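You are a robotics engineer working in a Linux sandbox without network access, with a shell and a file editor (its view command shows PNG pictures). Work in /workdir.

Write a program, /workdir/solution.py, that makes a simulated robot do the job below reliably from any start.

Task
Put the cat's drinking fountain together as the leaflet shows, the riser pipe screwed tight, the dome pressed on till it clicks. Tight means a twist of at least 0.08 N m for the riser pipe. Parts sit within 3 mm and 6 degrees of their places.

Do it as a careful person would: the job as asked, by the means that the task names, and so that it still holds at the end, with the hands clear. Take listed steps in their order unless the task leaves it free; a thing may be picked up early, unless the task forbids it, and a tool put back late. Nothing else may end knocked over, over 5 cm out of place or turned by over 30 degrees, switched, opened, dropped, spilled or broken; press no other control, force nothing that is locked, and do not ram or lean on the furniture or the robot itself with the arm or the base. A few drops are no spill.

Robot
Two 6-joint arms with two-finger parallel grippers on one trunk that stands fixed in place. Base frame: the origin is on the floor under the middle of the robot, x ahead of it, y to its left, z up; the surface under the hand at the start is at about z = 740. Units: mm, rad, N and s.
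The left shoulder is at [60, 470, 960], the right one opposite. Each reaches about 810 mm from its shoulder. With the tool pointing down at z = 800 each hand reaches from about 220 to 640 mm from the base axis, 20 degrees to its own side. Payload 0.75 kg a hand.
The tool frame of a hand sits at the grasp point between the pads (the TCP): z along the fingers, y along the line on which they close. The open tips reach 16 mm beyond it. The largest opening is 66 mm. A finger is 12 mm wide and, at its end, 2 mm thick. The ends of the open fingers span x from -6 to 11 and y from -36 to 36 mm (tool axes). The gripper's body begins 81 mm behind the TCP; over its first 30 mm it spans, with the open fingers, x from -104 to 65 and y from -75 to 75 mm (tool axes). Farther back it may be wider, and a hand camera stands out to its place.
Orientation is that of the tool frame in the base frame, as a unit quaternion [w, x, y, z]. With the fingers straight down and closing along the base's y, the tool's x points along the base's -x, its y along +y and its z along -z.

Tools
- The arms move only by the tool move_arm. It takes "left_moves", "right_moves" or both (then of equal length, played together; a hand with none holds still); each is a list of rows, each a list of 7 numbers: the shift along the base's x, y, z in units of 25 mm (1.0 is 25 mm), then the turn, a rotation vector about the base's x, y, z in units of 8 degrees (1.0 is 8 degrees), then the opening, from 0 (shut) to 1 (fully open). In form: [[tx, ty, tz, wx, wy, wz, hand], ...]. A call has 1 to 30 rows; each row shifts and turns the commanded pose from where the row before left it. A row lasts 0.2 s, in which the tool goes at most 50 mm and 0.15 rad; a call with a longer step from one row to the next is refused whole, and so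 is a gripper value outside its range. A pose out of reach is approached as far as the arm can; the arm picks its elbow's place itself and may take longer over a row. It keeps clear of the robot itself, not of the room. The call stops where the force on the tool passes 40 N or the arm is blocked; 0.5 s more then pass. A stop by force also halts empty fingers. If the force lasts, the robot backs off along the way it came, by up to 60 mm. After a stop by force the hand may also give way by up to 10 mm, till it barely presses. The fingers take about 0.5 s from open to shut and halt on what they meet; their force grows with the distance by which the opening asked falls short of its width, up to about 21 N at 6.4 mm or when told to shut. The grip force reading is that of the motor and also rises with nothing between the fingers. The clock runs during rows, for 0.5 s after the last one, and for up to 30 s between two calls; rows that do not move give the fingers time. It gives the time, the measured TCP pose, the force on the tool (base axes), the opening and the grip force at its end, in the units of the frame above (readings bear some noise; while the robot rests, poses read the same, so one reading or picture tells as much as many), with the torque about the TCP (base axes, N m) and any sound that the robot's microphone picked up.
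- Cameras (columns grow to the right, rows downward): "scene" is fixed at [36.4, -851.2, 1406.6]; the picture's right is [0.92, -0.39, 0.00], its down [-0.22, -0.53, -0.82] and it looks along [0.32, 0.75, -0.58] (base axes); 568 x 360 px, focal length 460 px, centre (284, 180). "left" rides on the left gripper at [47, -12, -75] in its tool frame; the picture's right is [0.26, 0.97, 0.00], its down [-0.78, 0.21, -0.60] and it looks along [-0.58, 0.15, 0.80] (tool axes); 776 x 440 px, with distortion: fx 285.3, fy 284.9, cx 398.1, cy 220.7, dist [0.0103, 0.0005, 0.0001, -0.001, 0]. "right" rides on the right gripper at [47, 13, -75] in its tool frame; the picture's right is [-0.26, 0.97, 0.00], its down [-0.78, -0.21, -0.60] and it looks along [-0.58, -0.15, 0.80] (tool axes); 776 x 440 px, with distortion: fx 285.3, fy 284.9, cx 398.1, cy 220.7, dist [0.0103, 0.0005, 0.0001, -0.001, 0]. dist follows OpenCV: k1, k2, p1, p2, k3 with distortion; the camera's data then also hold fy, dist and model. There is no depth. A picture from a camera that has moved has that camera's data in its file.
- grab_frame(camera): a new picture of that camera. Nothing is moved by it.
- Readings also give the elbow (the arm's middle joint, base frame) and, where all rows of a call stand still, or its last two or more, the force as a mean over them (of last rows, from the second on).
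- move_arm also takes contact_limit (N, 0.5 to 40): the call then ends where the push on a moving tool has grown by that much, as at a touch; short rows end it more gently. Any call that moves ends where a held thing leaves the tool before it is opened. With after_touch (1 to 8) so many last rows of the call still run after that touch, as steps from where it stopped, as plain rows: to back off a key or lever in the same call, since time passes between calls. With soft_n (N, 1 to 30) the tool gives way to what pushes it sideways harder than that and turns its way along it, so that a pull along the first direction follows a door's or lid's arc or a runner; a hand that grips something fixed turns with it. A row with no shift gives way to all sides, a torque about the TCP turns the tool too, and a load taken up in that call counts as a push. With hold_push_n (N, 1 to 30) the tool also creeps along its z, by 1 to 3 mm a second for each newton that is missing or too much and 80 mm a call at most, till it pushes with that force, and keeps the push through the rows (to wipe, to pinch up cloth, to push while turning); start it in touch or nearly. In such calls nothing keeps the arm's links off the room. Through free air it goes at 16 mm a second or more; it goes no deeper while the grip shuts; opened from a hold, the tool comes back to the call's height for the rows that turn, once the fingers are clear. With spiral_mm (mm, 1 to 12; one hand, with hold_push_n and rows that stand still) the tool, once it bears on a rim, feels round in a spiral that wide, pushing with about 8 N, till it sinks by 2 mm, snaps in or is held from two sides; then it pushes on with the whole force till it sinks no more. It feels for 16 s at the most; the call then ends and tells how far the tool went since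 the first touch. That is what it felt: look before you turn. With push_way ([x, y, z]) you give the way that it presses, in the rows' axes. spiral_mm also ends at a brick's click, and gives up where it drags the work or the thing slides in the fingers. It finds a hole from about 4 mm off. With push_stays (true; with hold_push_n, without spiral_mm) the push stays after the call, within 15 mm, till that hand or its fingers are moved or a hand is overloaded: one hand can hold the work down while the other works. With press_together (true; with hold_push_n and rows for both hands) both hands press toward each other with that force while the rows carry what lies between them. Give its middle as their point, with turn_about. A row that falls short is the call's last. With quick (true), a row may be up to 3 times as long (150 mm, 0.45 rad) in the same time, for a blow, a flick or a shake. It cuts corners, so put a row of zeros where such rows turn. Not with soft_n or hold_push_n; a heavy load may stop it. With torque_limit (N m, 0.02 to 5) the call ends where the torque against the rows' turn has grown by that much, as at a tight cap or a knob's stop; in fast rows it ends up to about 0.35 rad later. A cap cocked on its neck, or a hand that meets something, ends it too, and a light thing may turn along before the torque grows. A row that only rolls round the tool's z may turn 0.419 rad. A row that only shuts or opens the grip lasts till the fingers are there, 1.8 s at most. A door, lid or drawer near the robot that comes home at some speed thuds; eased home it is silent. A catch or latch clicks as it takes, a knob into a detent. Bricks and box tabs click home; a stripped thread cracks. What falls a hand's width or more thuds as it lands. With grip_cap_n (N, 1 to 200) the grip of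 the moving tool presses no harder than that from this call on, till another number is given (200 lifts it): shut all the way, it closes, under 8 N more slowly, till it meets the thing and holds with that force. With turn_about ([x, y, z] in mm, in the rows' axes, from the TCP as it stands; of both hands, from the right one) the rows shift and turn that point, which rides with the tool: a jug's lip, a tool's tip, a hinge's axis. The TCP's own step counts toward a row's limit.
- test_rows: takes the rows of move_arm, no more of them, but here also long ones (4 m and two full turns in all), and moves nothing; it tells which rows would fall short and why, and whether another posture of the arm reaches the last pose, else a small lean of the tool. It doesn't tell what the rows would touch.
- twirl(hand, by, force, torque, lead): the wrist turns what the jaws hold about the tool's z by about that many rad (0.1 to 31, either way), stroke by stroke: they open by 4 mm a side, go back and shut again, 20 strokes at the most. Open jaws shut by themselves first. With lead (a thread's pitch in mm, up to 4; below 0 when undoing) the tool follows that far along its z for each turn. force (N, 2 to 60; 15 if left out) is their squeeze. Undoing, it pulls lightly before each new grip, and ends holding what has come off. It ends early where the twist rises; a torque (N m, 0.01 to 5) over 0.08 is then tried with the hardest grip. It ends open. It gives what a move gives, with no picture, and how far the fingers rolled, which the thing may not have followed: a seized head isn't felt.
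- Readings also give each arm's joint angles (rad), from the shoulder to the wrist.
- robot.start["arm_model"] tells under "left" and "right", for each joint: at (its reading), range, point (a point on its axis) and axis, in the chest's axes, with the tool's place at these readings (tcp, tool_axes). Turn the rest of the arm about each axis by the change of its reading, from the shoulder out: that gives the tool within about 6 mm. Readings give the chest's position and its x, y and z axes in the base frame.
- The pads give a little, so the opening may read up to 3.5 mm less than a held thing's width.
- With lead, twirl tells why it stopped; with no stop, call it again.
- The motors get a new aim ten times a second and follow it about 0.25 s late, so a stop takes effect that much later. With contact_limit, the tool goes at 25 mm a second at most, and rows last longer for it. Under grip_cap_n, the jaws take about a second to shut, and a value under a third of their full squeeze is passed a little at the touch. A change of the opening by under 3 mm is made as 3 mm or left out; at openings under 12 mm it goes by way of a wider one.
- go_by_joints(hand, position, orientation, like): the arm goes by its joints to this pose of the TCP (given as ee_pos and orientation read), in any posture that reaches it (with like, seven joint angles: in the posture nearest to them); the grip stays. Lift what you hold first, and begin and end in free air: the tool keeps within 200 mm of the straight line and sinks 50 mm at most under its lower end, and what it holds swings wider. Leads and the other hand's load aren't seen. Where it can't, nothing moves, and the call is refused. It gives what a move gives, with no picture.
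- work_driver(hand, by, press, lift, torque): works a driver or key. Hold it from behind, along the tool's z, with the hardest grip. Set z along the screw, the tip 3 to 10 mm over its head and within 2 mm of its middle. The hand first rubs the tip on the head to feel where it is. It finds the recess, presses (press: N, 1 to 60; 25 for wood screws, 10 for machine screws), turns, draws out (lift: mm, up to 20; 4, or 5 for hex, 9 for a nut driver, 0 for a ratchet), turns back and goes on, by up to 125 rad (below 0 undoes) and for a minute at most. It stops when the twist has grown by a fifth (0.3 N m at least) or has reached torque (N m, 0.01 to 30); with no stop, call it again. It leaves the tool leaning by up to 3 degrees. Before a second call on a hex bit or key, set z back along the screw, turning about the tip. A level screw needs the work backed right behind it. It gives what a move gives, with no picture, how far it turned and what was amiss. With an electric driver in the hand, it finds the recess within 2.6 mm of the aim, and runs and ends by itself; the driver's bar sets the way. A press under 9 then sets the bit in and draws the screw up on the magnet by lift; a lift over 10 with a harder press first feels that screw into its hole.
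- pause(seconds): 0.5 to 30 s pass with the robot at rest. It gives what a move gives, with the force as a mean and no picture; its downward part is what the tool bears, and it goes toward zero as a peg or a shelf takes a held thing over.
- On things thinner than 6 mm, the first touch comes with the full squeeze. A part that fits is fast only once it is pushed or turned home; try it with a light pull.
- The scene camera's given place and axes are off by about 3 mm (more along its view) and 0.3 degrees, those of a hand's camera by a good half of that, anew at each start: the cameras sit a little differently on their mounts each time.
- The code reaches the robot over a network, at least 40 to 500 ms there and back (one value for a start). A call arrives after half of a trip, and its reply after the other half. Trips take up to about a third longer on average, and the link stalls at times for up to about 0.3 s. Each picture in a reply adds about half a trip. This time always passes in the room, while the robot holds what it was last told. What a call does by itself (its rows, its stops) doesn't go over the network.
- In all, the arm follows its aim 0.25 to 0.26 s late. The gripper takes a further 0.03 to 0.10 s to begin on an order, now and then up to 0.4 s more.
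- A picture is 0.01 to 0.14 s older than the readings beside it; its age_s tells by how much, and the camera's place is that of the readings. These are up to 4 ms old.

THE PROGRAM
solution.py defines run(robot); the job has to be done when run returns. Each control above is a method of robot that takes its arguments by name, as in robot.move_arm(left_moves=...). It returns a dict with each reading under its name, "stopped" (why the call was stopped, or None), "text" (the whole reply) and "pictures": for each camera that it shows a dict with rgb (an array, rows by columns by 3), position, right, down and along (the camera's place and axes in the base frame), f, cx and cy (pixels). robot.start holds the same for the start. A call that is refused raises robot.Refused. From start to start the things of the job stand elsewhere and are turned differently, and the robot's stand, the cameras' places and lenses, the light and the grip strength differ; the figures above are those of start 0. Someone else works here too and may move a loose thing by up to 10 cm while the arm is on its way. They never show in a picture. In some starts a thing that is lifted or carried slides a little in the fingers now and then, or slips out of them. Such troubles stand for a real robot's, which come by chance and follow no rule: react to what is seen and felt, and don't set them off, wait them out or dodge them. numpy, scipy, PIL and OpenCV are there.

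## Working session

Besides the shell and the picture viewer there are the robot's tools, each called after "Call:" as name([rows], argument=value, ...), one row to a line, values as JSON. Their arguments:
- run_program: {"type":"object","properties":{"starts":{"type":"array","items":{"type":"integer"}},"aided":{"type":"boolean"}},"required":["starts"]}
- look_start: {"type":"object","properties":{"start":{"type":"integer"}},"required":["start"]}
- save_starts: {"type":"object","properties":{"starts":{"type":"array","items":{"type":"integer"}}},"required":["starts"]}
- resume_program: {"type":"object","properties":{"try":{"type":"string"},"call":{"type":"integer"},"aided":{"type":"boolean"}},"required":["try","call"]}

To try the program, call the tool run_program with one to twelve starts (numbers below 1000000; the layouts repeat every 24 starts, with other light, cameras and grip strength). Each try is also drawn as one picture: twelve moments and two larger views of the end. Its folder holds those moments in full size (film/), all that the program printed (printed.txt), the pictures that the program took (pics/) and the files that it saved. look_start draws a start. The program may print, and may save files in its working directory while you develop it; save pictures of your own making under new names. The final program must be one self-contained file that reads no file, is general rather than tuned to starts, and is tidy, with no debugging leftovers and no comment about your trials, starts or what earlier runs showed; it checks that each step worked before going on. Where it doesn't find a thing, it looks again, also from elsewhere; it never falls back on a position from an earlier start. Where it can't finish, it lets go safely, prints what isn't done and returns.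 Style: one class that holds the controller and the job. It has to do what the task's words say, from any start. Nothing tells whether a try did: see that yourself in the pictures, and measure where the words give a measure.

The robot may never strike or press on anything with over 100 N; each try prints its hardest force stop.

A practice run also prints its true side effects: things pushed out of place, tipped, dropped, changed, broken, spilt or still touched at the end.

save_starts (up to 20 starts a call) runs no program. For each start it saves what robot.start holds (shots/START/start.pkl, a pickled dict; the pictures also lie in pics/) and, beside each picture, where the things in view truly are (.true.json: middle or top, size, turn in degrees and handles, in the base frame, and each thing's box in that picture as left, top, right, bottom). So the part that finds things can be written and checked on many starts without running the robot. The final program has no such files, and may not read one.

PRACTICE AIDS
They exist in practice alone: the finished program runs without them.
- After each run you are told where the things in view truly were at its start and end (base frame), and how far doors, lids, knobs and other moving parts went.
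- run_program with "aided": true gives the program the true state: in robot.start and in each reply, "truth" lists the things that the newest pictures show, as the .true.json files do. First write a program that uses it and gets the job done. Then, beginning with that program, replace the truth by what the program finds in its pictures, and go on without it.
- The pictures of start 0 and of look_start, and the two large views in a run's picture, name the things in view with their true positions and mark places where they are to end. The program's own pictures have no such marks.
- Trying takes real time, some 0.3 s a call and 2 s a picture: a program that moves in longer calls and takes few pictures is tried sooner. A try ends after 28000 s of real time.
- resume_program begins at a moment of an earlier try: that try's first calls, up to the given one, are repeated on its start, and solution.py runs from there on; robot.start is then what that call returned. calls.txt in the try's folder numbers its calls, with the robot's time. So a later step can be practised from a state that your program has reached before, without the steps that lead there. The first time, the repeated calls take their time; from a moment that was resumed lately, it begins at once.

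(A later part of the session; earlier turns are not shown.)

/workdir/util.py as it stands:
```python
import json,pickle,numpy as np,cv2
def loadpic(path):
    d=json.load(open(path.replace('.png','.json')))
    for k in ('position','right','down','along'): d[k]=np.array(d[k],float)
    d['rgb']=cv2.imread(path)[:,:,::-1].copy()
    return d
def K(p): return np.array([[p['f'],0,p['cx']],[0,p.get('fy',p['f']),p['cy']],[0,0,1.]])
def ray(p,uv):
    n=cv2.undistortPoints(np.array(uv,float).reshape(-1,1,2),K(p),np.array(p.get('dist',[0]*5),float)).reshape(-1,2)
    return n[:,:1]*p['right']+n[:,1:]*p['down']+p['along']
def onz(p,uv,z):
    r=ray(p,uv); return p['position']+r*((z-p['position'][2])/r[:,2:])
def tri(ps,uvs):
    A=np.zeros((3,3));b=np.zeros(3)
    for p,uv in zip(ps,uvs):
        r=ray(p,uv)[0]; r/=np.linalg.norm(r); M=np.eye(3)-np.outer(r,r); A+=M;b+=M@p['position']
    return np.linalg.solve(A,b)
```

Call:
run_program(starts=[0,6], aided=true)

```text
start 0: the program ran to its end; ended at 111 s after 162 calls; force stops 0; side effects: none; picture: runs/007_start0/film.png
truly, at the start (base frame, mm): fountain basin middle [585.0, -87.0, 771.0], turned 80.0 degrees; water pump middle [485.0, 124.0, 764.0], turned -82.0 degrees; foam block middle [426.0, 218.0, 759.0], turned 63.0 degrees; foam block middle [417.0, 107.0, 759.0], turned -84.0 degrees; filter deck middle [603.0, 207.0, 752.0], turned -90.0 degrees; carbon filter middle [452.0, 300.0, 751.0], turned -93.0 degrees; carbon filter middle [273.0, 160.0, 747.0], turned 143.0 degrees; drinking dish middle [600.0, -373.0, 757.0], turned -90.0 degrees; spacer middle [325.0, -378.0, 751.0], turned 77.0 degrees; cascade saucer middle [448.0, -301.0, 753.0], turned -90.0 degrees; riser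 pipe middle [423.0, -395.0, 791.0], turned -90.0 degrees; bubbler dome middle [445.0, -465.0, 755.0], turned -90.0 degrees; dish tray middle [535.0, -373.0, 749.0], turned -90.0 degrees; filter tray middle [535.0, 207.0, 745.0], turned -90.0 degrees
truly, at the end (base frame, mm): fountain basin middle [585.0, -87.0, 771.0], turned 80.0 degrees; water pump middle [485.0, 124.0, 764.0], turned -82.0 degrees; foam block middle [426.0, 218.0, 759.0], turned 63.0 degrees; foam block middle [417.0, 107.0, 759.0], turned -84.0 degrees; filter deck middle [603.0, 207.0, 752.0], turned -90.0 degrees; carbon filter middle [452.0, 300.0, 751.0], turned -93.0 degrees; carbon filter middle [255.0, 226.0, 747.0], turned 143.0 degrees; drinking dish middle [600.0, -373.0, 757.0], turned -90.0 degrees; spacer middle [325.0, -378.0, 751.0], turned 77.0 degrees; cascade saucer middle [448.0, -301.0, 753.0], turned -90.0 degrees; riser pipe middle [423.0, -395.0, 791.0], turned -90.0 degrees; bubbler dome middle [445.0, -465.0, 755.0], turned -90.0 degrees; filter tray middle [535.0, 207.0, 745.0], turned -90.0 degrees; dish tray middle [535.0, -373.0, 749.0], turned -90.0 degrees

start 6: the program ran to its end; ended at 132 s after 162 calls; force stops 0; side effects: none; picture: runs/007_start6/film.png
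truly, at the start (base frame, mm): fountain basin middle [482.0, 11.0, 771.0], turned 0.0 degrees; water pump middle [485.0, 174.0, 764.0], turned -82.0 degrees; foam block middle [329.0, 179.0, 755.0], turned -5.0 degrees; foam block middle [417.0, 157.0, 759.0], turned -84.0 degrees; filter deck middle [603.0, 257.0, 752.0], turned -90.0 degrees; carbon filter middle [452.0, 350.0, 751.0], turned -93.0 degrees; carbon filter middle [452.0, 273.0, 751.0], turned -87.0 degrees; drinking dish middle [600.0, -323.0, 757.0], turned -90.0 degrees; spacer middle [222.0, -290.0, 751.0], turned -90.0 degrees; cascade saucer middle [448.0, -251.0, 753.0], turned -90.0 degrees; riser pipe middle [423.0, -345.0, 791.0], turned -90.0 degrees; bubbler dome middle [445.0, -415.0, 755.0], turned -90.0 degrees; filter tray middle [535.0, 257.0, 745.0], turned -90.0 degrees; dish tray middle [535.0, -323.0, 749.0], turned -90.0 degrees
truly, at the end (base frame, mm): fountain basin middle [482.0, 11.0, 771.0], turned 0.0 degrees; water pump middle [485.0, 174.0, 764.0], turned -82.0 degrees; filter deck middle [603.0, 257.0, 752.0], turned -90.0 degrees; carbon filter middle [452.0, 350.0, 751.0], turned -93.0 degrees; carbon filter middle [452.0, 273.0, 751.0], turned -87.0 degrees; drinking dish middle [600.0, -323.0, 757.0], turned -90.0 degrees; spacer middle [222.0, -290.0, 751.0], turned -90.0 degrees; cascade saucer middle [448.0, -251.0, 753.0], turned -90.0 degrees; riser pipe middle [423.0, -345.0, 791.0], turned -90.0 degrees; bubbler dome middle [445.0, -415.0, 755.0], turned -90.0 degrees; filter tray middle [535.0, 257.0, 745.0], turned -90.0 degrees; dish tray middle [535.0, -323.0, 749.0], turned -90.0 degrees
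```

```bash
ls /workdir/runs
```

```text
002_start1
004_start0
005_start0
006_start0
007_start0
007_start6
```

```bash
cd /workdir; cat runs/007_start0/printed.txt | head; cat > kin.py <<'E'
import numpy as np
from scipy.spatial.transform import Rotation as Rot
SH={'left':np.array([60,470,960.]),'right':np.array([60,-470,960.])}
SG={'left':np.array([-1,1,1,-1,1,-1.]),'right':np.ones(6)}
UP=np.array([59.55,0,300.]); L2=300.; L3=199.8
def Rz(a): c,s=np.cos(a),np.sin(a); return np.array([[c,-s,0],[s,c,0],[0,0,1.]])
def Ry(a): c,s=np.cos(a),np.sin(a); return np.array([[c,0,s],[0,1,0],[-s,0,c]])
def qmat(q): return Rot.from_quat([q[1],q[2],q[3],q[0]]).as_matrix()
def joints(r,h): return np.array(r[h+'_joint angles'])[[0,1,3,4,5,6]]*SG[h]
def chain(h,q):
    R1=Rz(q[0]);R2=R1@Ry(q[1]);e=SH[h]+R2@UP;R3=R2@Ry(q[2]);w=e+R3[:,2]*L2;R4=R3@Rz(q[3]);R5=R4@Ry(q[4]);R6=R5@Rz(q[5]);p=w+R6[:,2]*L3
    ax=np.array([[0,0,1.],R1[:,1],R2[:,1],R3[:,2],R4[:,1],R5[:,2]]); pt=np.array([SH[h],SH[h],e,w,w,w])
    return p,R6,ax,pt
def fk(h,q): return chain(h,q)[:2]
def jac(h,q):
    p,R,ax,pt=chain(h,q); return np.vstack([np.cross(ax,p-pt).T,ax.T])
def ik(h,p,R,near=None):
    d=p-R[:,2]*L3-SH[h]; q1=np.arctan2(d[1],d[0]); r=np.linalg.norm(d); L1=np.linalg.norm(UP); a0=np.arctan2(UP[0],UP[2])
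    c=(r*r-L1*L1-L2*L2)/(2*L1*L2)
    if abs(c)>1: return None
    b=np.arccos(c); q2=np.arctan2(np.hypot(d[0],d[1]),d[2])-np.arctan2(L2*np.sin(b),L1+L2*np.cos(b))-a0; q3=b+a0
    M=(Rz(q1)@Ry(q2+q3)).T@R
    return np.array([q1,q2,q3,np.arctan2(M[1,2],M[0,2]),np.arccos(np.clip(M[2,2],-1,1)),np.arctan2(M[2,1],-M[2,0])])
E
python3 - <<'E'
import pickle
from kin import *
np.set_printoptions(precision=1,suppress=True,linewidth=200)
L=pickle.load(open('runs/007_start0/log.pkl','rb'))
h='left'
E=[fk(h,joints(r,h))[0]-r[h+'_ee_pos'] for r in L]; print(np.mean(E,0),np.std(E,0))
E=[fk('right',joints(r,'right'))[0]-r['right_ee_pos'] for r in L]; print(np.mean(E,0),np.std(E,0))
for i,r in enumerate(L[:74]):
    if i<9: continue
    q=joints(r,h); c=ik(h,*r['cmd'][h]); J=jac(h,q)
    tau=J.T@np.r_[np.array(r[h+'_contact_force'])/1000,r[h+'_wrist_torque']]
    print(i,r['cmd'][h][0],np.array(r[h+'_ee_pos']),'c-q',(c-q)*1000,'tau',np.round(tau*100).astype(int))
E
```

```text
[-0.1  0.  -0.1] [0.2 0.3 0.3]
[-0.1  0.1 -0. ] [0.3 0.3 0.3]
9 [330. 200. 900.] [327.6 202.3 901. ] c-q [-0.4  7.5 -7.9  3.  -4.  -1.4] tau [  26  -32 -157    9  -90   -2]
10 [330. 150. 820.] [325.2 156.4 824. ] c-q [ -2.9  25.8 -29.8   2.    0.6  -2.9] tau [ 20  64 227   8 128   3]
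11 [330. 150. 822.] [326.4 154.7 824.8] c-q [ -0.9  19.7 -24.1   0.    2.   -0.9] tau [ 24  68 202  10  99   4]
12 [330. 150. 824.] [326.2 154.8 825.1] c-q [ -0.9  15.7 -23.5   0.    4.4  -0.9] tau [ 21  51 203   7 105   3]
13 [330. 150. 826.] [325.7 155.6 825.3] c-q [ -0.9  11.8 -24.9   2.    4.7  -0.9] tau [ 38  95 145  18  57   1]
14 [330. 150. 828.] [325.4 155.7 825.4] c-q [ -0.9   7.8 -26.4   2.    8.1  -0.9] tau [-38 124  96 -11  10   0]
15 [330. 150. 830.] [325.  156.3 825.6] c-q [ -0.9   3.9 -26.9   3.    8.6  -0.9] tau [-23 126  61  -3 -16   0]
16 [330. 150. 832.] [324.3 156.9 826.6] c-q [ -0.9   4.  -28.4   3.    7.   -0.9] tau [-10 168  95  -9  -6  -5]
17 [330. 150. 830.] [324.8 156.4 826.9] c-q [ -0.9   7.9 -26.9   3.    4.6  -0.9] tau [-35 108  -9 -11 -40   0]
18 [330. 150. 828.] [325.3 155.5 827.3] c-q [ -0.9  11.8 -25.4   3.    3.1  -0.9] tau [-17  66  38  -4   7  -3]
19 [330. 150. 826.] [326.3 154.8 827.2] c-q [ -0.9  15.8 -23.9   3.    2.7  -0.9] tau [ 3 19  7  3  5 -2]
20 [330. 150. 824.] [326.8 154.  827.2] c-q [ -0.9  19.7 -22.5   3.    2.4  -0.9] tau [-28  -1   3 -12   8  -4]
21 [330. 150. 822.] [327.4 153.4 827.5] c-q [ -0.9  23.7 -21.1   3.    2.   -0.9] tau [-17 -23  20  -1  29   2]
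22 [330. 150. 820.] [328.  152.5 827.1] c-q [ -0.9  27.8 -19.8   3.    2.6  -0.9] tau [ 40 -73 -23  11  17  -6]
23 [330. 150. 818.] [328.6 152.  825.5] c-q [ -0.9  27.8 -18.5   3.    2.3  -0.9] tau [ 15 -46   8   5  27  -1]
24 [330. 150. 816.] [328.6 151.4 824.2] c-q [ -0.9  28.9 -17.3   3.    2.   -0.9] tau [ 14 -69 -56   4  -3   0]
25 [330. 150. 814.] [329.  151.1 822.1] c-q [ -0.9  28.  -16.1   3.    3.7  -0.9] tau [   4 -105  -47    6   13    1]
26 [330. 150. 812.] [329.2 150.9 820.1] c-q [ -0.9  28.2 -14.9   3.    2.4  -0.9] tau [  1 -73 -29   2  15  -2]
27 [330. 150. 814.] [328.9 151.2 819.9] c-q [ -0.9  24.  -17.1   3.    5.7  -0.9] tau [ 23 -41 -21  10  -7  -3]
28 [330. 150. 816.] [328.3 152.3 820. ] c-q [ -0.9  19.9 -18.3   3.    7.   -0.9] tau [ -2 -11 -73  -6 -48  -5]
29 [330. 150. 818.] [327.6 152.8 819.9] c-q [ -0.9  15.8 -19.5   3.    7.3  -0.9] tau [-16 -18 -63  -3 -40  -2]
30 [330. 150. 820.] [327.3 153.2 819.9] c-q [ -0.9  11.8 -20.8   3.   10.6  -0.9] tau [ 15  22 -57   4 -53  -2]
31 [332. 150. 820.] [326.9 153.8 819.9] c-q [  2.7  15.1 -26.7   3.   10.2   0.7] tau [-5 18 49 -3 18 -6]
32 [334. 150. 820.] [327.4 155.1 820.1] c-q [  3.3  18.4 -31.7   3.    7.8   1.3] tau [-29  83 151 -14  63  -6]
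33 [336. 150. 820.] [329.4 155.  821.4] c-q [  2.9  21.8 -31.7   3.    8.4   0.9] tau [-28  77 195 -10  96  -3]
34 [338. 150. 820.] [332.5 154.9 822.9] c-q [  1.5  25.2 -30.7   3.    7.1  -0.5] tau [-45  42 205 -17 113  -3]
35 [340. 150. 820.] [335.2 153.9 824.4] c-q [  1.   26.6 -28.8   3.    6.8   0. ] tau [-14  46 240  -5 133  -4]
36 [342. 150. 820.] [337.4 153.5 824.8] c-q [  1.6  27.  -27.9   3.    5.5  -2.4] tau [ 18  19 174  10  96  -4]
37 [340. 150. 820.] [337.4 153.5 824.8] c-q [ -2.   23.6 -21.8   3.    2.8  -6. ] tau [ 10  31 105  14  57   6]
38 [338. 150. 820.] [337.5 153.4 824.8] c-q [ -5.5  18.2 -15.7   3.    0.1  -9.5] tau [ 33  -9 -23  21  -5   8]
39 [336. 150. 820.] [336.6 152.9 823.9] c-q [ -7.1  16.8 -12.7   3.    3.4  -9.1] tau [  49  -60 -178   27  -90    9]
40 [334. 150. 820.] [334.4 152.6 823. ] c-q [ -5.7  13.4 -10.7   3.    1.8  -7.7] tau [  15  -15 -175   19 -101    8]
41 [332. 150. 820.] [332.1 154.  820.5] c-q [ -7.3  10.1 -12.7   3.    3.2  -9.3] tau [  -2  -16 -186   14 -111   11]
42 [330. 150. 820.] [329.4 154.  819.5] c-q [ -5.9   6.8 -12.8   3.    3.6  -7.9] tau [  27  -33 -229   18 -129    5]
43 [328. 150. 820.] [327.1 154.2 818.6] c-q [ -6.6   3.5 -13.9   3.    3.1  -7.6] tau [  64   14 -216   36 -140    8]
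44 [326. 150. 820.] [324.8 154.  818.9] c-q [ -4.3   5.2 -13.1   3.    2.5  -8.3] tau [  -3   10 -226    5 -143    8]
45 [324. 150. 820.] [322.7 154.7 819.4] c-q [ -7.    6.9 -16.3   3.    3.   -8. ] tau [  37   41 -185   23 -131    8]
46 [322. 150. 820.] [321.1 153.9 819.5] c-q [ -6.7   5.7 -13.6   3.    2.5  -8.7] tau [  -9   52 -194    8 -139   11]
47 [324. 150. 820.] [321.  154.  819.4] c-q [ -1.    8.9 -19.3   3.    5.   -5. ] tau [ -1  99  10   1 -37   3]
48 [326. 150. 820.] [321.  154.  819.5] c-q [  2.7  12.2 -25.1   3.    7.5  -1.3] tau [-19  21  23  -9   3  -3]
49 [328. 150. 820.] [320.9 154.1 819.6] c-q [  6.4  15.5 -30.9   3.    8.1   2.4] tau [  4 141 217  -2  82  -4]
50 [330. 150. 820.] [323.2 154.6 820.8] c-q [  4.1  18.8 -31.8   3.    7.6   1.1] tau [-12 114 192  -6  77  -4]
51 [330. 152. 820.] [324.3 155.3 821. ] c-q [  4.1  14.8 -24.8   3.    4.6   2.1] tau [  3  63 105  -4  44  -5]
52 [330. 154. 820.] [325.2 155.7 820.8] c-q [  3.3  10.9 -17.9   3.    3.6   2.3] tau [ -44  -18 -121  -18  -65   -5]
53 [330. 156. 820.] [325.6 157.6 819.9] c-q [  5.4   9.1 -14.1   3.    3.6   3.4] tau [ -10   -2 -214   -8 -134   -5]
54 [330. 158. 820.] [325.4 159.9 819.9] c-q [  4.6   7.2 -14.2   3.    0.6   2.6] tau [   9   19 -200    2 -129   -4]
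55 [330. 160. 820.] [325.4 161.7 819. ] c-q [  4.7   6.3 -14.4   3.    2.7   2.7] tau [ -17   30 -193   -9 -126   -5]
56 [330. 162. 820.] [326.4 163.2 819.2] c-q [  4.    4.5 -11.7   3.    1.8   1. ] tau [ -28   33 -220  -13 -147   -4]
57 [330. 160. 820.] [326.4 163.2 819.2] c-q [  0.7   8.3 -18.4   3.    4.7  -2.3] tau [ -14   18 -117    1  -72    3]
58 [330. 158. 820.] [326.1 163.5 819.3] c-q [ -2.4  12.2 -25.2   3.    5.6  -5.4] tau [-12  98  66   4   3   5]
59 [330. 156. 820.] [326.7 162.5 820.4] c-q [ -5.6  16.1 -27.1   3.    3.6  -7.6] tau [ 29  79 157  20  65   6]
60 [330. 154. 820.] [326.3 161.  821.3] c-q [ -6.7  19.9 -29.9   3.    6.6  -8.7] tau [ 42  66 180  29  86  11]
61 [330. 152. 820.] [326.6 158.3 822.9] c-q [ -4.9  23.8 -29.8   3.    6.6  -6.9] tau [ -7  90 216  12 100  10]
62 [330. 150. 820.] [327.3 156.2 823.9] c-q [ -5.9  27.8 -29.8   3.    7.6  -7.9] tau [ -1  50 235   9 127   8]
63 [330. 148. 820.] [327.  154.1 824.3] c-q [ -6.   27.7 -31.8   3.    6.7  -7. ] tau [ 22  55 244  18 132   7]
64 [330. 146. 820.] [326.6 152.5 823.4] c-q [ -5.1  26.7 -33.8   3.    9.8  -7.1] tau [ 47  66 238  24 124   6]
65 [330. 144. 820.] [327.  150.3 823.8] c-q [ -6.1  25.6 -31.9   3.    7.9  -8.1] tau [ 21  56 235  18 128   7]
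66 [330. 142. 820.] [326.7 148.4 823.9] c-q [ -6.1  27.6 -32.1   3.    8.   -8.1] tau [ 15  39 215  15 118   8]
67 [330. 144. 820.] [326.7 148.2 823.9] c-q [ -1.1  23.6 -24.9   3.    4.9  -5.1] tau [ 13  18 125   8  75   2]
68 [330. 146. 820.] [326.9 148.1 823.9] c-q [  1.9  19.7 -17.8   3.    2.8  -2.1] tau [-22 -36 -99 -16 -45  -6]
69 [330. 148. 820.] [326.5 149.3 822.8] c-q [  3.   15.7 -15.8   3.    3.7  -0. ] tau [   7  -48 -170   -3  -83   -6]
70 [330. 150. 820.] [326.4 152.  821.3] c-q [  3.1  11.8 -15.8   3.    3.6   1.1] tau [   9  -11 -189    1 -110   -4]
71 [330. 150. 820.] [326.2 152.4 821.2] c-q [  3.1  13.8 -17.8   3.    3.6   1.1] tau [ -21   12 -127   -8  -81   -4]
72 [400. 250. 950.] [395.7 251.1 946.8] c-q [-0.3 -3.  -7.2  9.  -9.2 -0.3] tau [-10 155 127  -6  10  -8]
73 [458.  369.1 891.5] [454.9 368.7 902.2] c-q [ -7.3  21.5   7.5  24.  -34.4 -14.2] tau [ 16 -79 -77   8 -11  -2]
```

```bash
cd /workdir
python3 - <<'E'
import pickle,numpy as np
from PIL import Image
L=pickle.load(open('runs/007_start0/log.pkl','rb'))
M=Image.new('RGB',(776*2,440*3))
for k,(i,h) in enumerate([(1,'left'),(1,'right'),(3,'left'),(5,'left'),(7,'left'),(7,'right')]):
    print(L[i][h+'_finger_gap'],L[i][h+'_grip_force'])
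    im=L[i]['pics'][h]['rgb'].astype(float)/255
    M.paste(Image.fromarray((im**0.6*255).astype('u1')),(776*(k%2),440*(k//2)))
M.save('pics/m.png')
E
```

```text
66.1 0.1
66.1 0.2
40.0 0.0
20.0 0.1
0.0 16.9
0.0 16.6
```

View /workdir/pics/m.png

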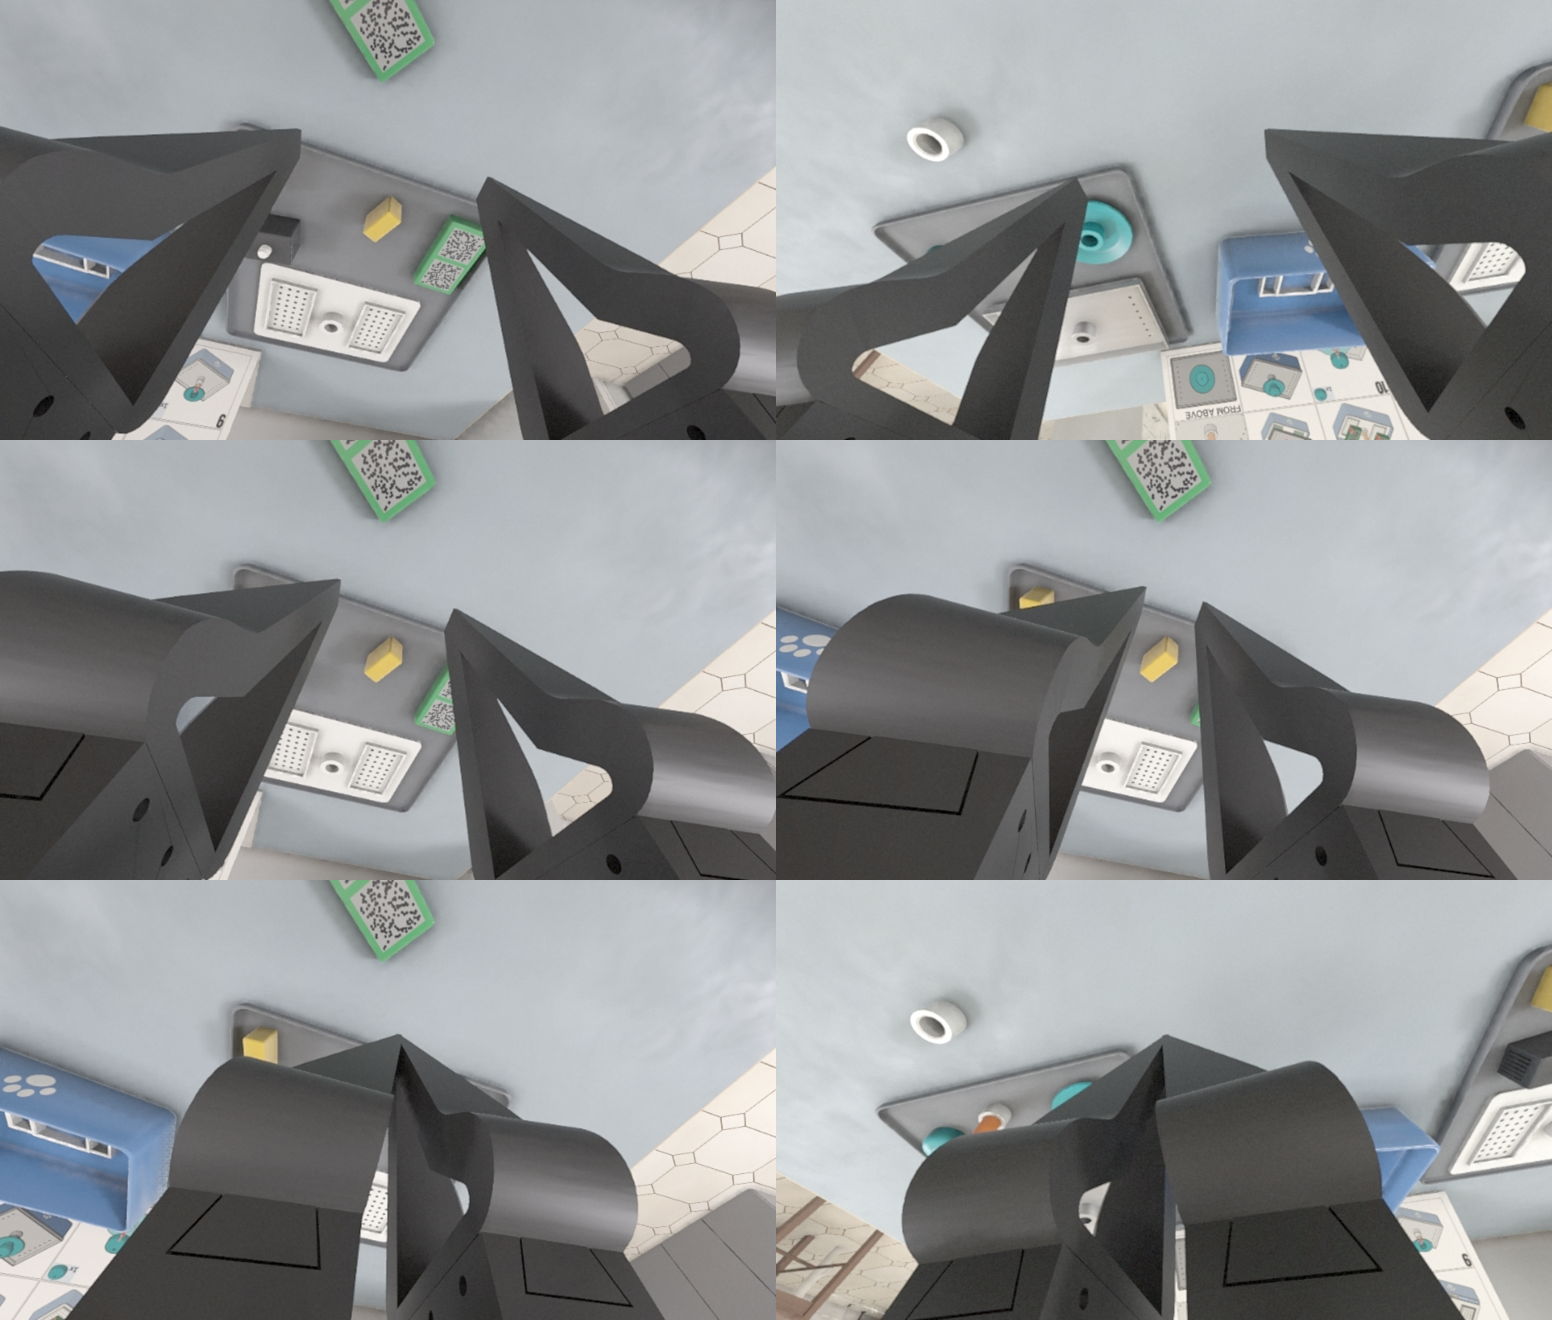

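```bash
cd /workdir; python3 - <<'E'
import pickle
from kin import *
from util import *
np.set_printoptions(precision=1,suppress=True,linewidth=200)
L=pickle.load(open('runs/007_start0/log.pkl','rb'))
def tcam(r,h):
    p=dict(r['pics'][h]); R=qmat(r[h+'_orientation']); 
    p['position']=R.T@(p['position']-r[h+'_ee_pos'])
    for k in ('right','down','along'): p[k]=R.T@p[k]
    return p
for s in (0,6):
  LL=pickle.load(open(f'runs/007_start{s}/log.pkl','rb'))
  for h in ('left','right'):
    c=tcam(LL[1],h); print(s,h,c['position'],[np.round(c[k]*100,1) for k in ('right','down','along')],c['f'],c['cx'],c['cy'],c['dist'])
c=tcam(L[1],'left')
def pt(obs):
    # obs: (side,gap,uv); point given in the frame of the +y finger, y measured outward from the pad
    ps=[];uv=[]
    for side,gap,u in obs:
        q=dict(c); M=np.array([1,side,1.])
        q['position']=c['position']*M-[0,gap/2,0]
        for k in ('right','down','along'): q[k]=c[k]*M
        ps.append(q);uv.append(u)
    return tri(ps,uv)
print('tip+',pt([(-1,66.1,(300,129)),(1,66.1,(488,178))]))
print('tip-',pt([(-1,66.1,(299,158)),(1,66.1,(477,199))]))
print('apex',pt([(-1,66.1,(278,171)),(1,66.1,(498,219))]))
print('win base',pt([(-1,66.1,(131,403)),(-1,40,(212,412)),(1,0,(398,426))]))
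print('kink',pt([(-1,66.1,(163,175)),(1,66.1,(622,272)),(-1,40,(259,193)),(1,40,(557,257))]))
print('kink in',pt([(-1,66.1,(140,243)),(1,66.1,(596,320)),(-1,40,(244,257)),(1,40,(538,307))]))
print('bulge base',pt([(-1,40,(147,303)),(-1,20,(1032-776,317)),(1,20,(1340-776,366)),(1,40,(637,375))]))
print('bulge base outer',pt([(-1,0,(170,307)),(1,0,(628,382)),(1,20,(1477-776,396))]))
print('bulge top outer',pt([(-1,0,(235,180)),(1,0,(570,248)),(-1,20,(912-776,154)),(-1,40,(20,131))]))
E
```

```text
0 left [ 47.7 -13.  -75.2] [array([25.4, 96.7, -0.1]), array([-77.7,  20.4, -59.5]), array([-57.6,  15.2,  80.3])] 285.3 398.1 220.7 [ 0.  0.  0. -0.  0.]
0 right [ 47.8  12.6 -75.3] [array([-25.7,  96.6,   0.1]), array([-77.6, -20.5, -59.7]), array([-57.6, -15.4,  80.2])] 285.3 398.1 220.7 [ 0.  0.  0. -0.  0.]
6 left [ 48.  -13.4 -74.9] [array([25.4, 96.7,  0.2]), array([-77.5,  20.4, -59.8]), array([-57.9,  15. ,  80.1])] 285.3 398.1 220.7 [ 0.  0.  0. -0.  0.]
6 right [ 48.2  12.5 -75.3] [array([-25.8,  96.6,   0.1]), array([-77.5, -20.6, -59.8]), array([-57.7, -15.5,  80.2])] 285.3 398.1 220.7 [ 0.  0.  0. -0.  0.]
tip+ [ 0.2  7.8 37.9]
tip- [-11.3   7.3  37. ]
apex [-6.4  8.7 15.1]
win base [ -0.6   2.8 -59.2]
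kink [ 17.1   9.7 -33.4]
kink in [  4.2  12.2 -36.3]
bulge base [ 13.7  12.6 -54.1]
bulge base outer [ 15.1  30.4 -56. ]
bulge top outer [ 24.2  29.5 -40.2]
```

```bash
cd /workdir; python3 - <<'E'
import pickle
from kin import *
from util import *
from PIL import Image
np.set_printoptions(precision=1,suppress=True,linewidth=200)
def tcam(r,h,p):
    p=dict(p); R=qmat(r[h+'_orientation']); 
    p['position']=R.T@(p['position']-r[h+'_ee_pos'])
    for k in ('right','down','along'): p[k]=R.T@p[k]
    return p
for s in range(8):
    st=pickle.load(open(f'shots/{s}/start.pkl','rb'))
    print(s,[ (tcam(st,h,st['pictures'][h])['position'],st['pictures'][h]['f'],st['pictures'][h]['cx'],st['pictures'][h]['cy']) for h in ('left','right')])
L=pickle.load(open('runs/007_start0/log.pkl','rb'))
c=tcam(L[1],'left',L[1]['pics']['left'])
def pt(side,obs):
    ps=[];uv=[]
    for gap,u in obs:
        q=dict(c); q['position']=c['position']-[0,side*gap/2,0]; ps.append(q);uv.append(u)
    return tri(ps,uv)
print(pt(-1,[(66.1,(300,129)),(40,(340,139)),(20,(370,146)),(0,(399,155))]))
print(pt(1,[(66.1,(488,178)),(40,(455,169)),(20,(428,162)),(0,(399,155))]))
M=Image.new('RGB',(1600,1200))
for k,s in enumerate((0,1,2,3,5,7)):
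    st=pickle.load(open(f'shots/{s}/start.pkl','rb'))
    im=Image.fromarray(((st['pictures']['left']['rgb']/255.)**0.6*255).astype('u1')).crop((260,110,530,230)).resize((800,355),Image.BICUBIC)
    M.paste(im,(800*(k%2),360*(k//2)))
M.crop((0,0,1600,1080)).save('pics/m.png')
E
```

```text
0 [(array([ 47.7, -13.2, -75. ]), 285.3, 398.1, 220.7), (array([ 47.8,  12.5, -75.4]), 285.3, 398.1, 220.7)]
1 [(array([ 47.7, -11.5, -75.2]), 285.3, 398.1, 220.7), (array([ 46.9,  13. , -75.1]), 285.3, 398.1, 220.7)]
2 [(array([ 46.7, -13.1, -74.8]), 285.3, 398.1, 220.7), (array([ 47.4,  11.7, -75.4]), 285.3, 398.1, 220.7)]
3 [(array([ 47.3, -13.7, -74.9]), 285.3, 398.1, 220.7), (array([ 47.9,  12. , -75.6]), 285.3, 398.1, 220.7)]
4 [(array([ 46.2, -13.3, -75. ]), 285.3, 398.1, 220.7), (array([ 47.3,  11.4, -75. ]), 285.3, 398.1, 220.7)]
5 [(array([ 46.5, -13. , -74.6]), 285.3, 398.1, 220.7), (array([ 47. ,  11.5, -75.1]), 285.3, 398.1, 220.7)]
6 [(array([ 48.2, -13.3, -74.9]), 285.3, 398.1, 220.7), (array([ 48.1,  12.1, -75.2]), 285.3, 398.1, 220.7)]
7 [(array([ 47.9, -12.4, -75.1]), 285.3, 398.1, 220.7), (array([ 47.5,  13.2, -75.3]), 285.3, 398.1, 220.7)]
[ 9.6 -2.6 16.4]
[ 9.2 -2.4 16.1]
```

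View /workdir/pics/m.png

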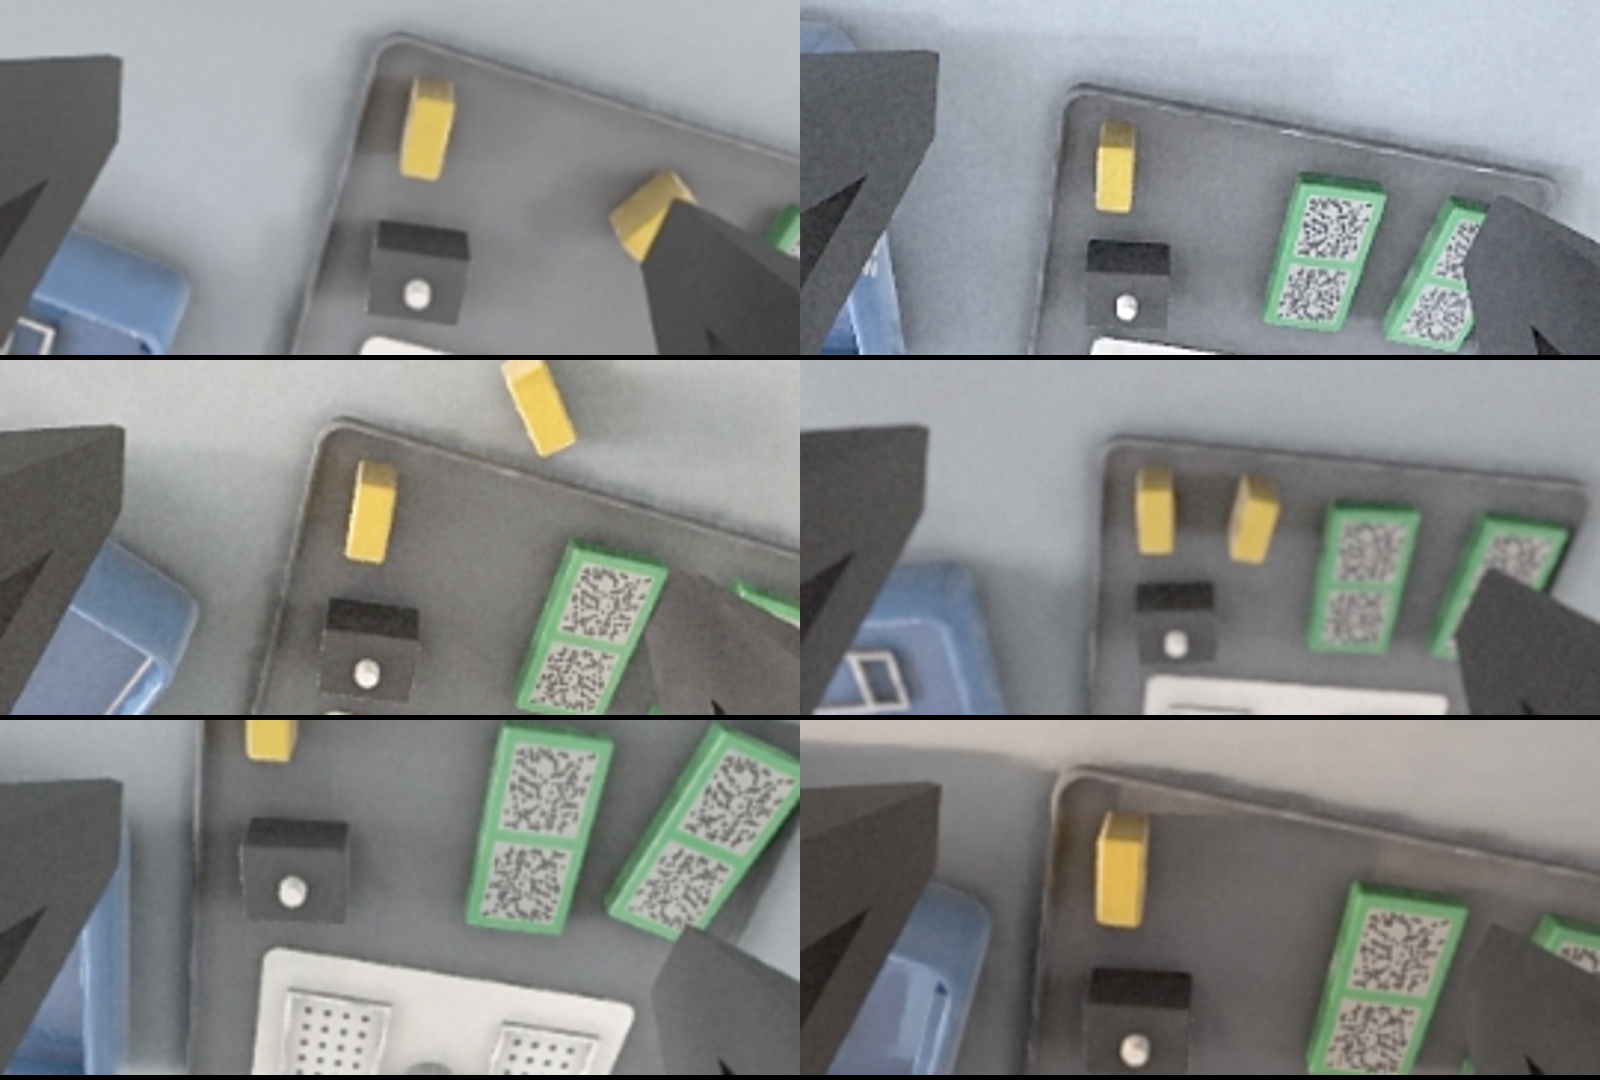

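```bash
cd /workdir; python3 - <<'E'
import pickle
from kin import *
from util import *
from PIL import Image
np.set_printoptions(precision=1,suppress=True,linewidth=200)
L=pickle.load(open('runs/007_start0/log.pkl','rb'))
def tcam(r,h):
    p=dict(r['pics'][h]); R=qmat(r[h+'_orientation']); 
    p['position']=R.T@(p['position']-r[h+'_ee_pos'])
    for k in ('right','down','along'): p[k]=R.T@p[k]
    return p
c=tcam(L[1],'left'); c['position']=c['position']+[0,2.5,0]
def pt(obs):
    ps=[];uv=[]
    for side,gap,u in obs:
        q=dict(c); M=np.array([1,side,1.])
        q['position']=c['position']*M-[0,gap/2,0]
        for k in ('right','down','along'): q[k]=c[k]*M
        ps.append(q);uv.append(u)
    return tri(ps,uv)
print('tip+',pt([(-1,66.1,(300,129)),(1,66.1,(488,178)),(1,0,(399,155))]))
print('tip-',pt([(-1,66.1,(299,158)),(1,66.1,(477,199)),(1,40,(445,193)),(-1,40,(339,166))]))
print('apex',pt([(-1,66.1,(278,171)),(1,66.1,(498,219)),(1,20,(1204-776,207)),(-1,20,(1135-776,189))]))
print('win base',pt([(-1,66.1,(131,403)),(-1,40,(212,412)),(1,0,(398,426))]))
print('edge base',pt([(-1,66.1,(150,415)),(-1,40,(222,421)),(-1,20,(1058-776,412))]))
print('kink',pt([(-1,66.1,(163,175)),(1,66.1,(622,272)),(-1,40,(259,193)),(1,40,(557,257))]))
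print('kink in',pt([(-1,66.1,(140,243)),(1,66.1,(596,320)),(-1,40,(244,257)),(1,40,(538,307))]))
print('bulge base',pt([(-1,40,(147,303)),(-1,20,(1032-776,317)),(1,20,(1340-776,366)),(1,40,(637,375))]))
print('bulge base outer',pt([(-1,0,(170,307)),(1,0,(628,382)),(1,20,(1477-776,396))]))
print('bulge top outer',pt([(-1,0,(235,180)),(1,0,(570,248)),(-1,20,(912-776,154)),(-1,40,(20,131))]))
M=Image.new('RGB',(1552,880))
im=L[1]['pics']['left']['rgb'].astype(float)/255
M.paste(Image.fromarray((np.clip(im*2.6,0,1)**0.8*255).astype('u1')).resize((1552,880),Image.BICUBIC),(0,0))
M.save('pics/m.png')
E
```

```text
tip+ [ 9.3 -0.  16.1]
tip- [ 0.8 -0.8 14. ]
apex [ 3.7  0.8 -2.3]
win base [-13.4   6.2 -55. ]
edge base [-22.1   6.5 -53. ]
kink [ 21.6   4.4 -39.6]
kink in [ 10.4   6.7 -41.8]
bulge base [ 19.2   8.1 -57.5]
bulge base outer [ 20.1  25.3 -59. ]
bulge top outer [ 26.2  25.7 -43.2]
```

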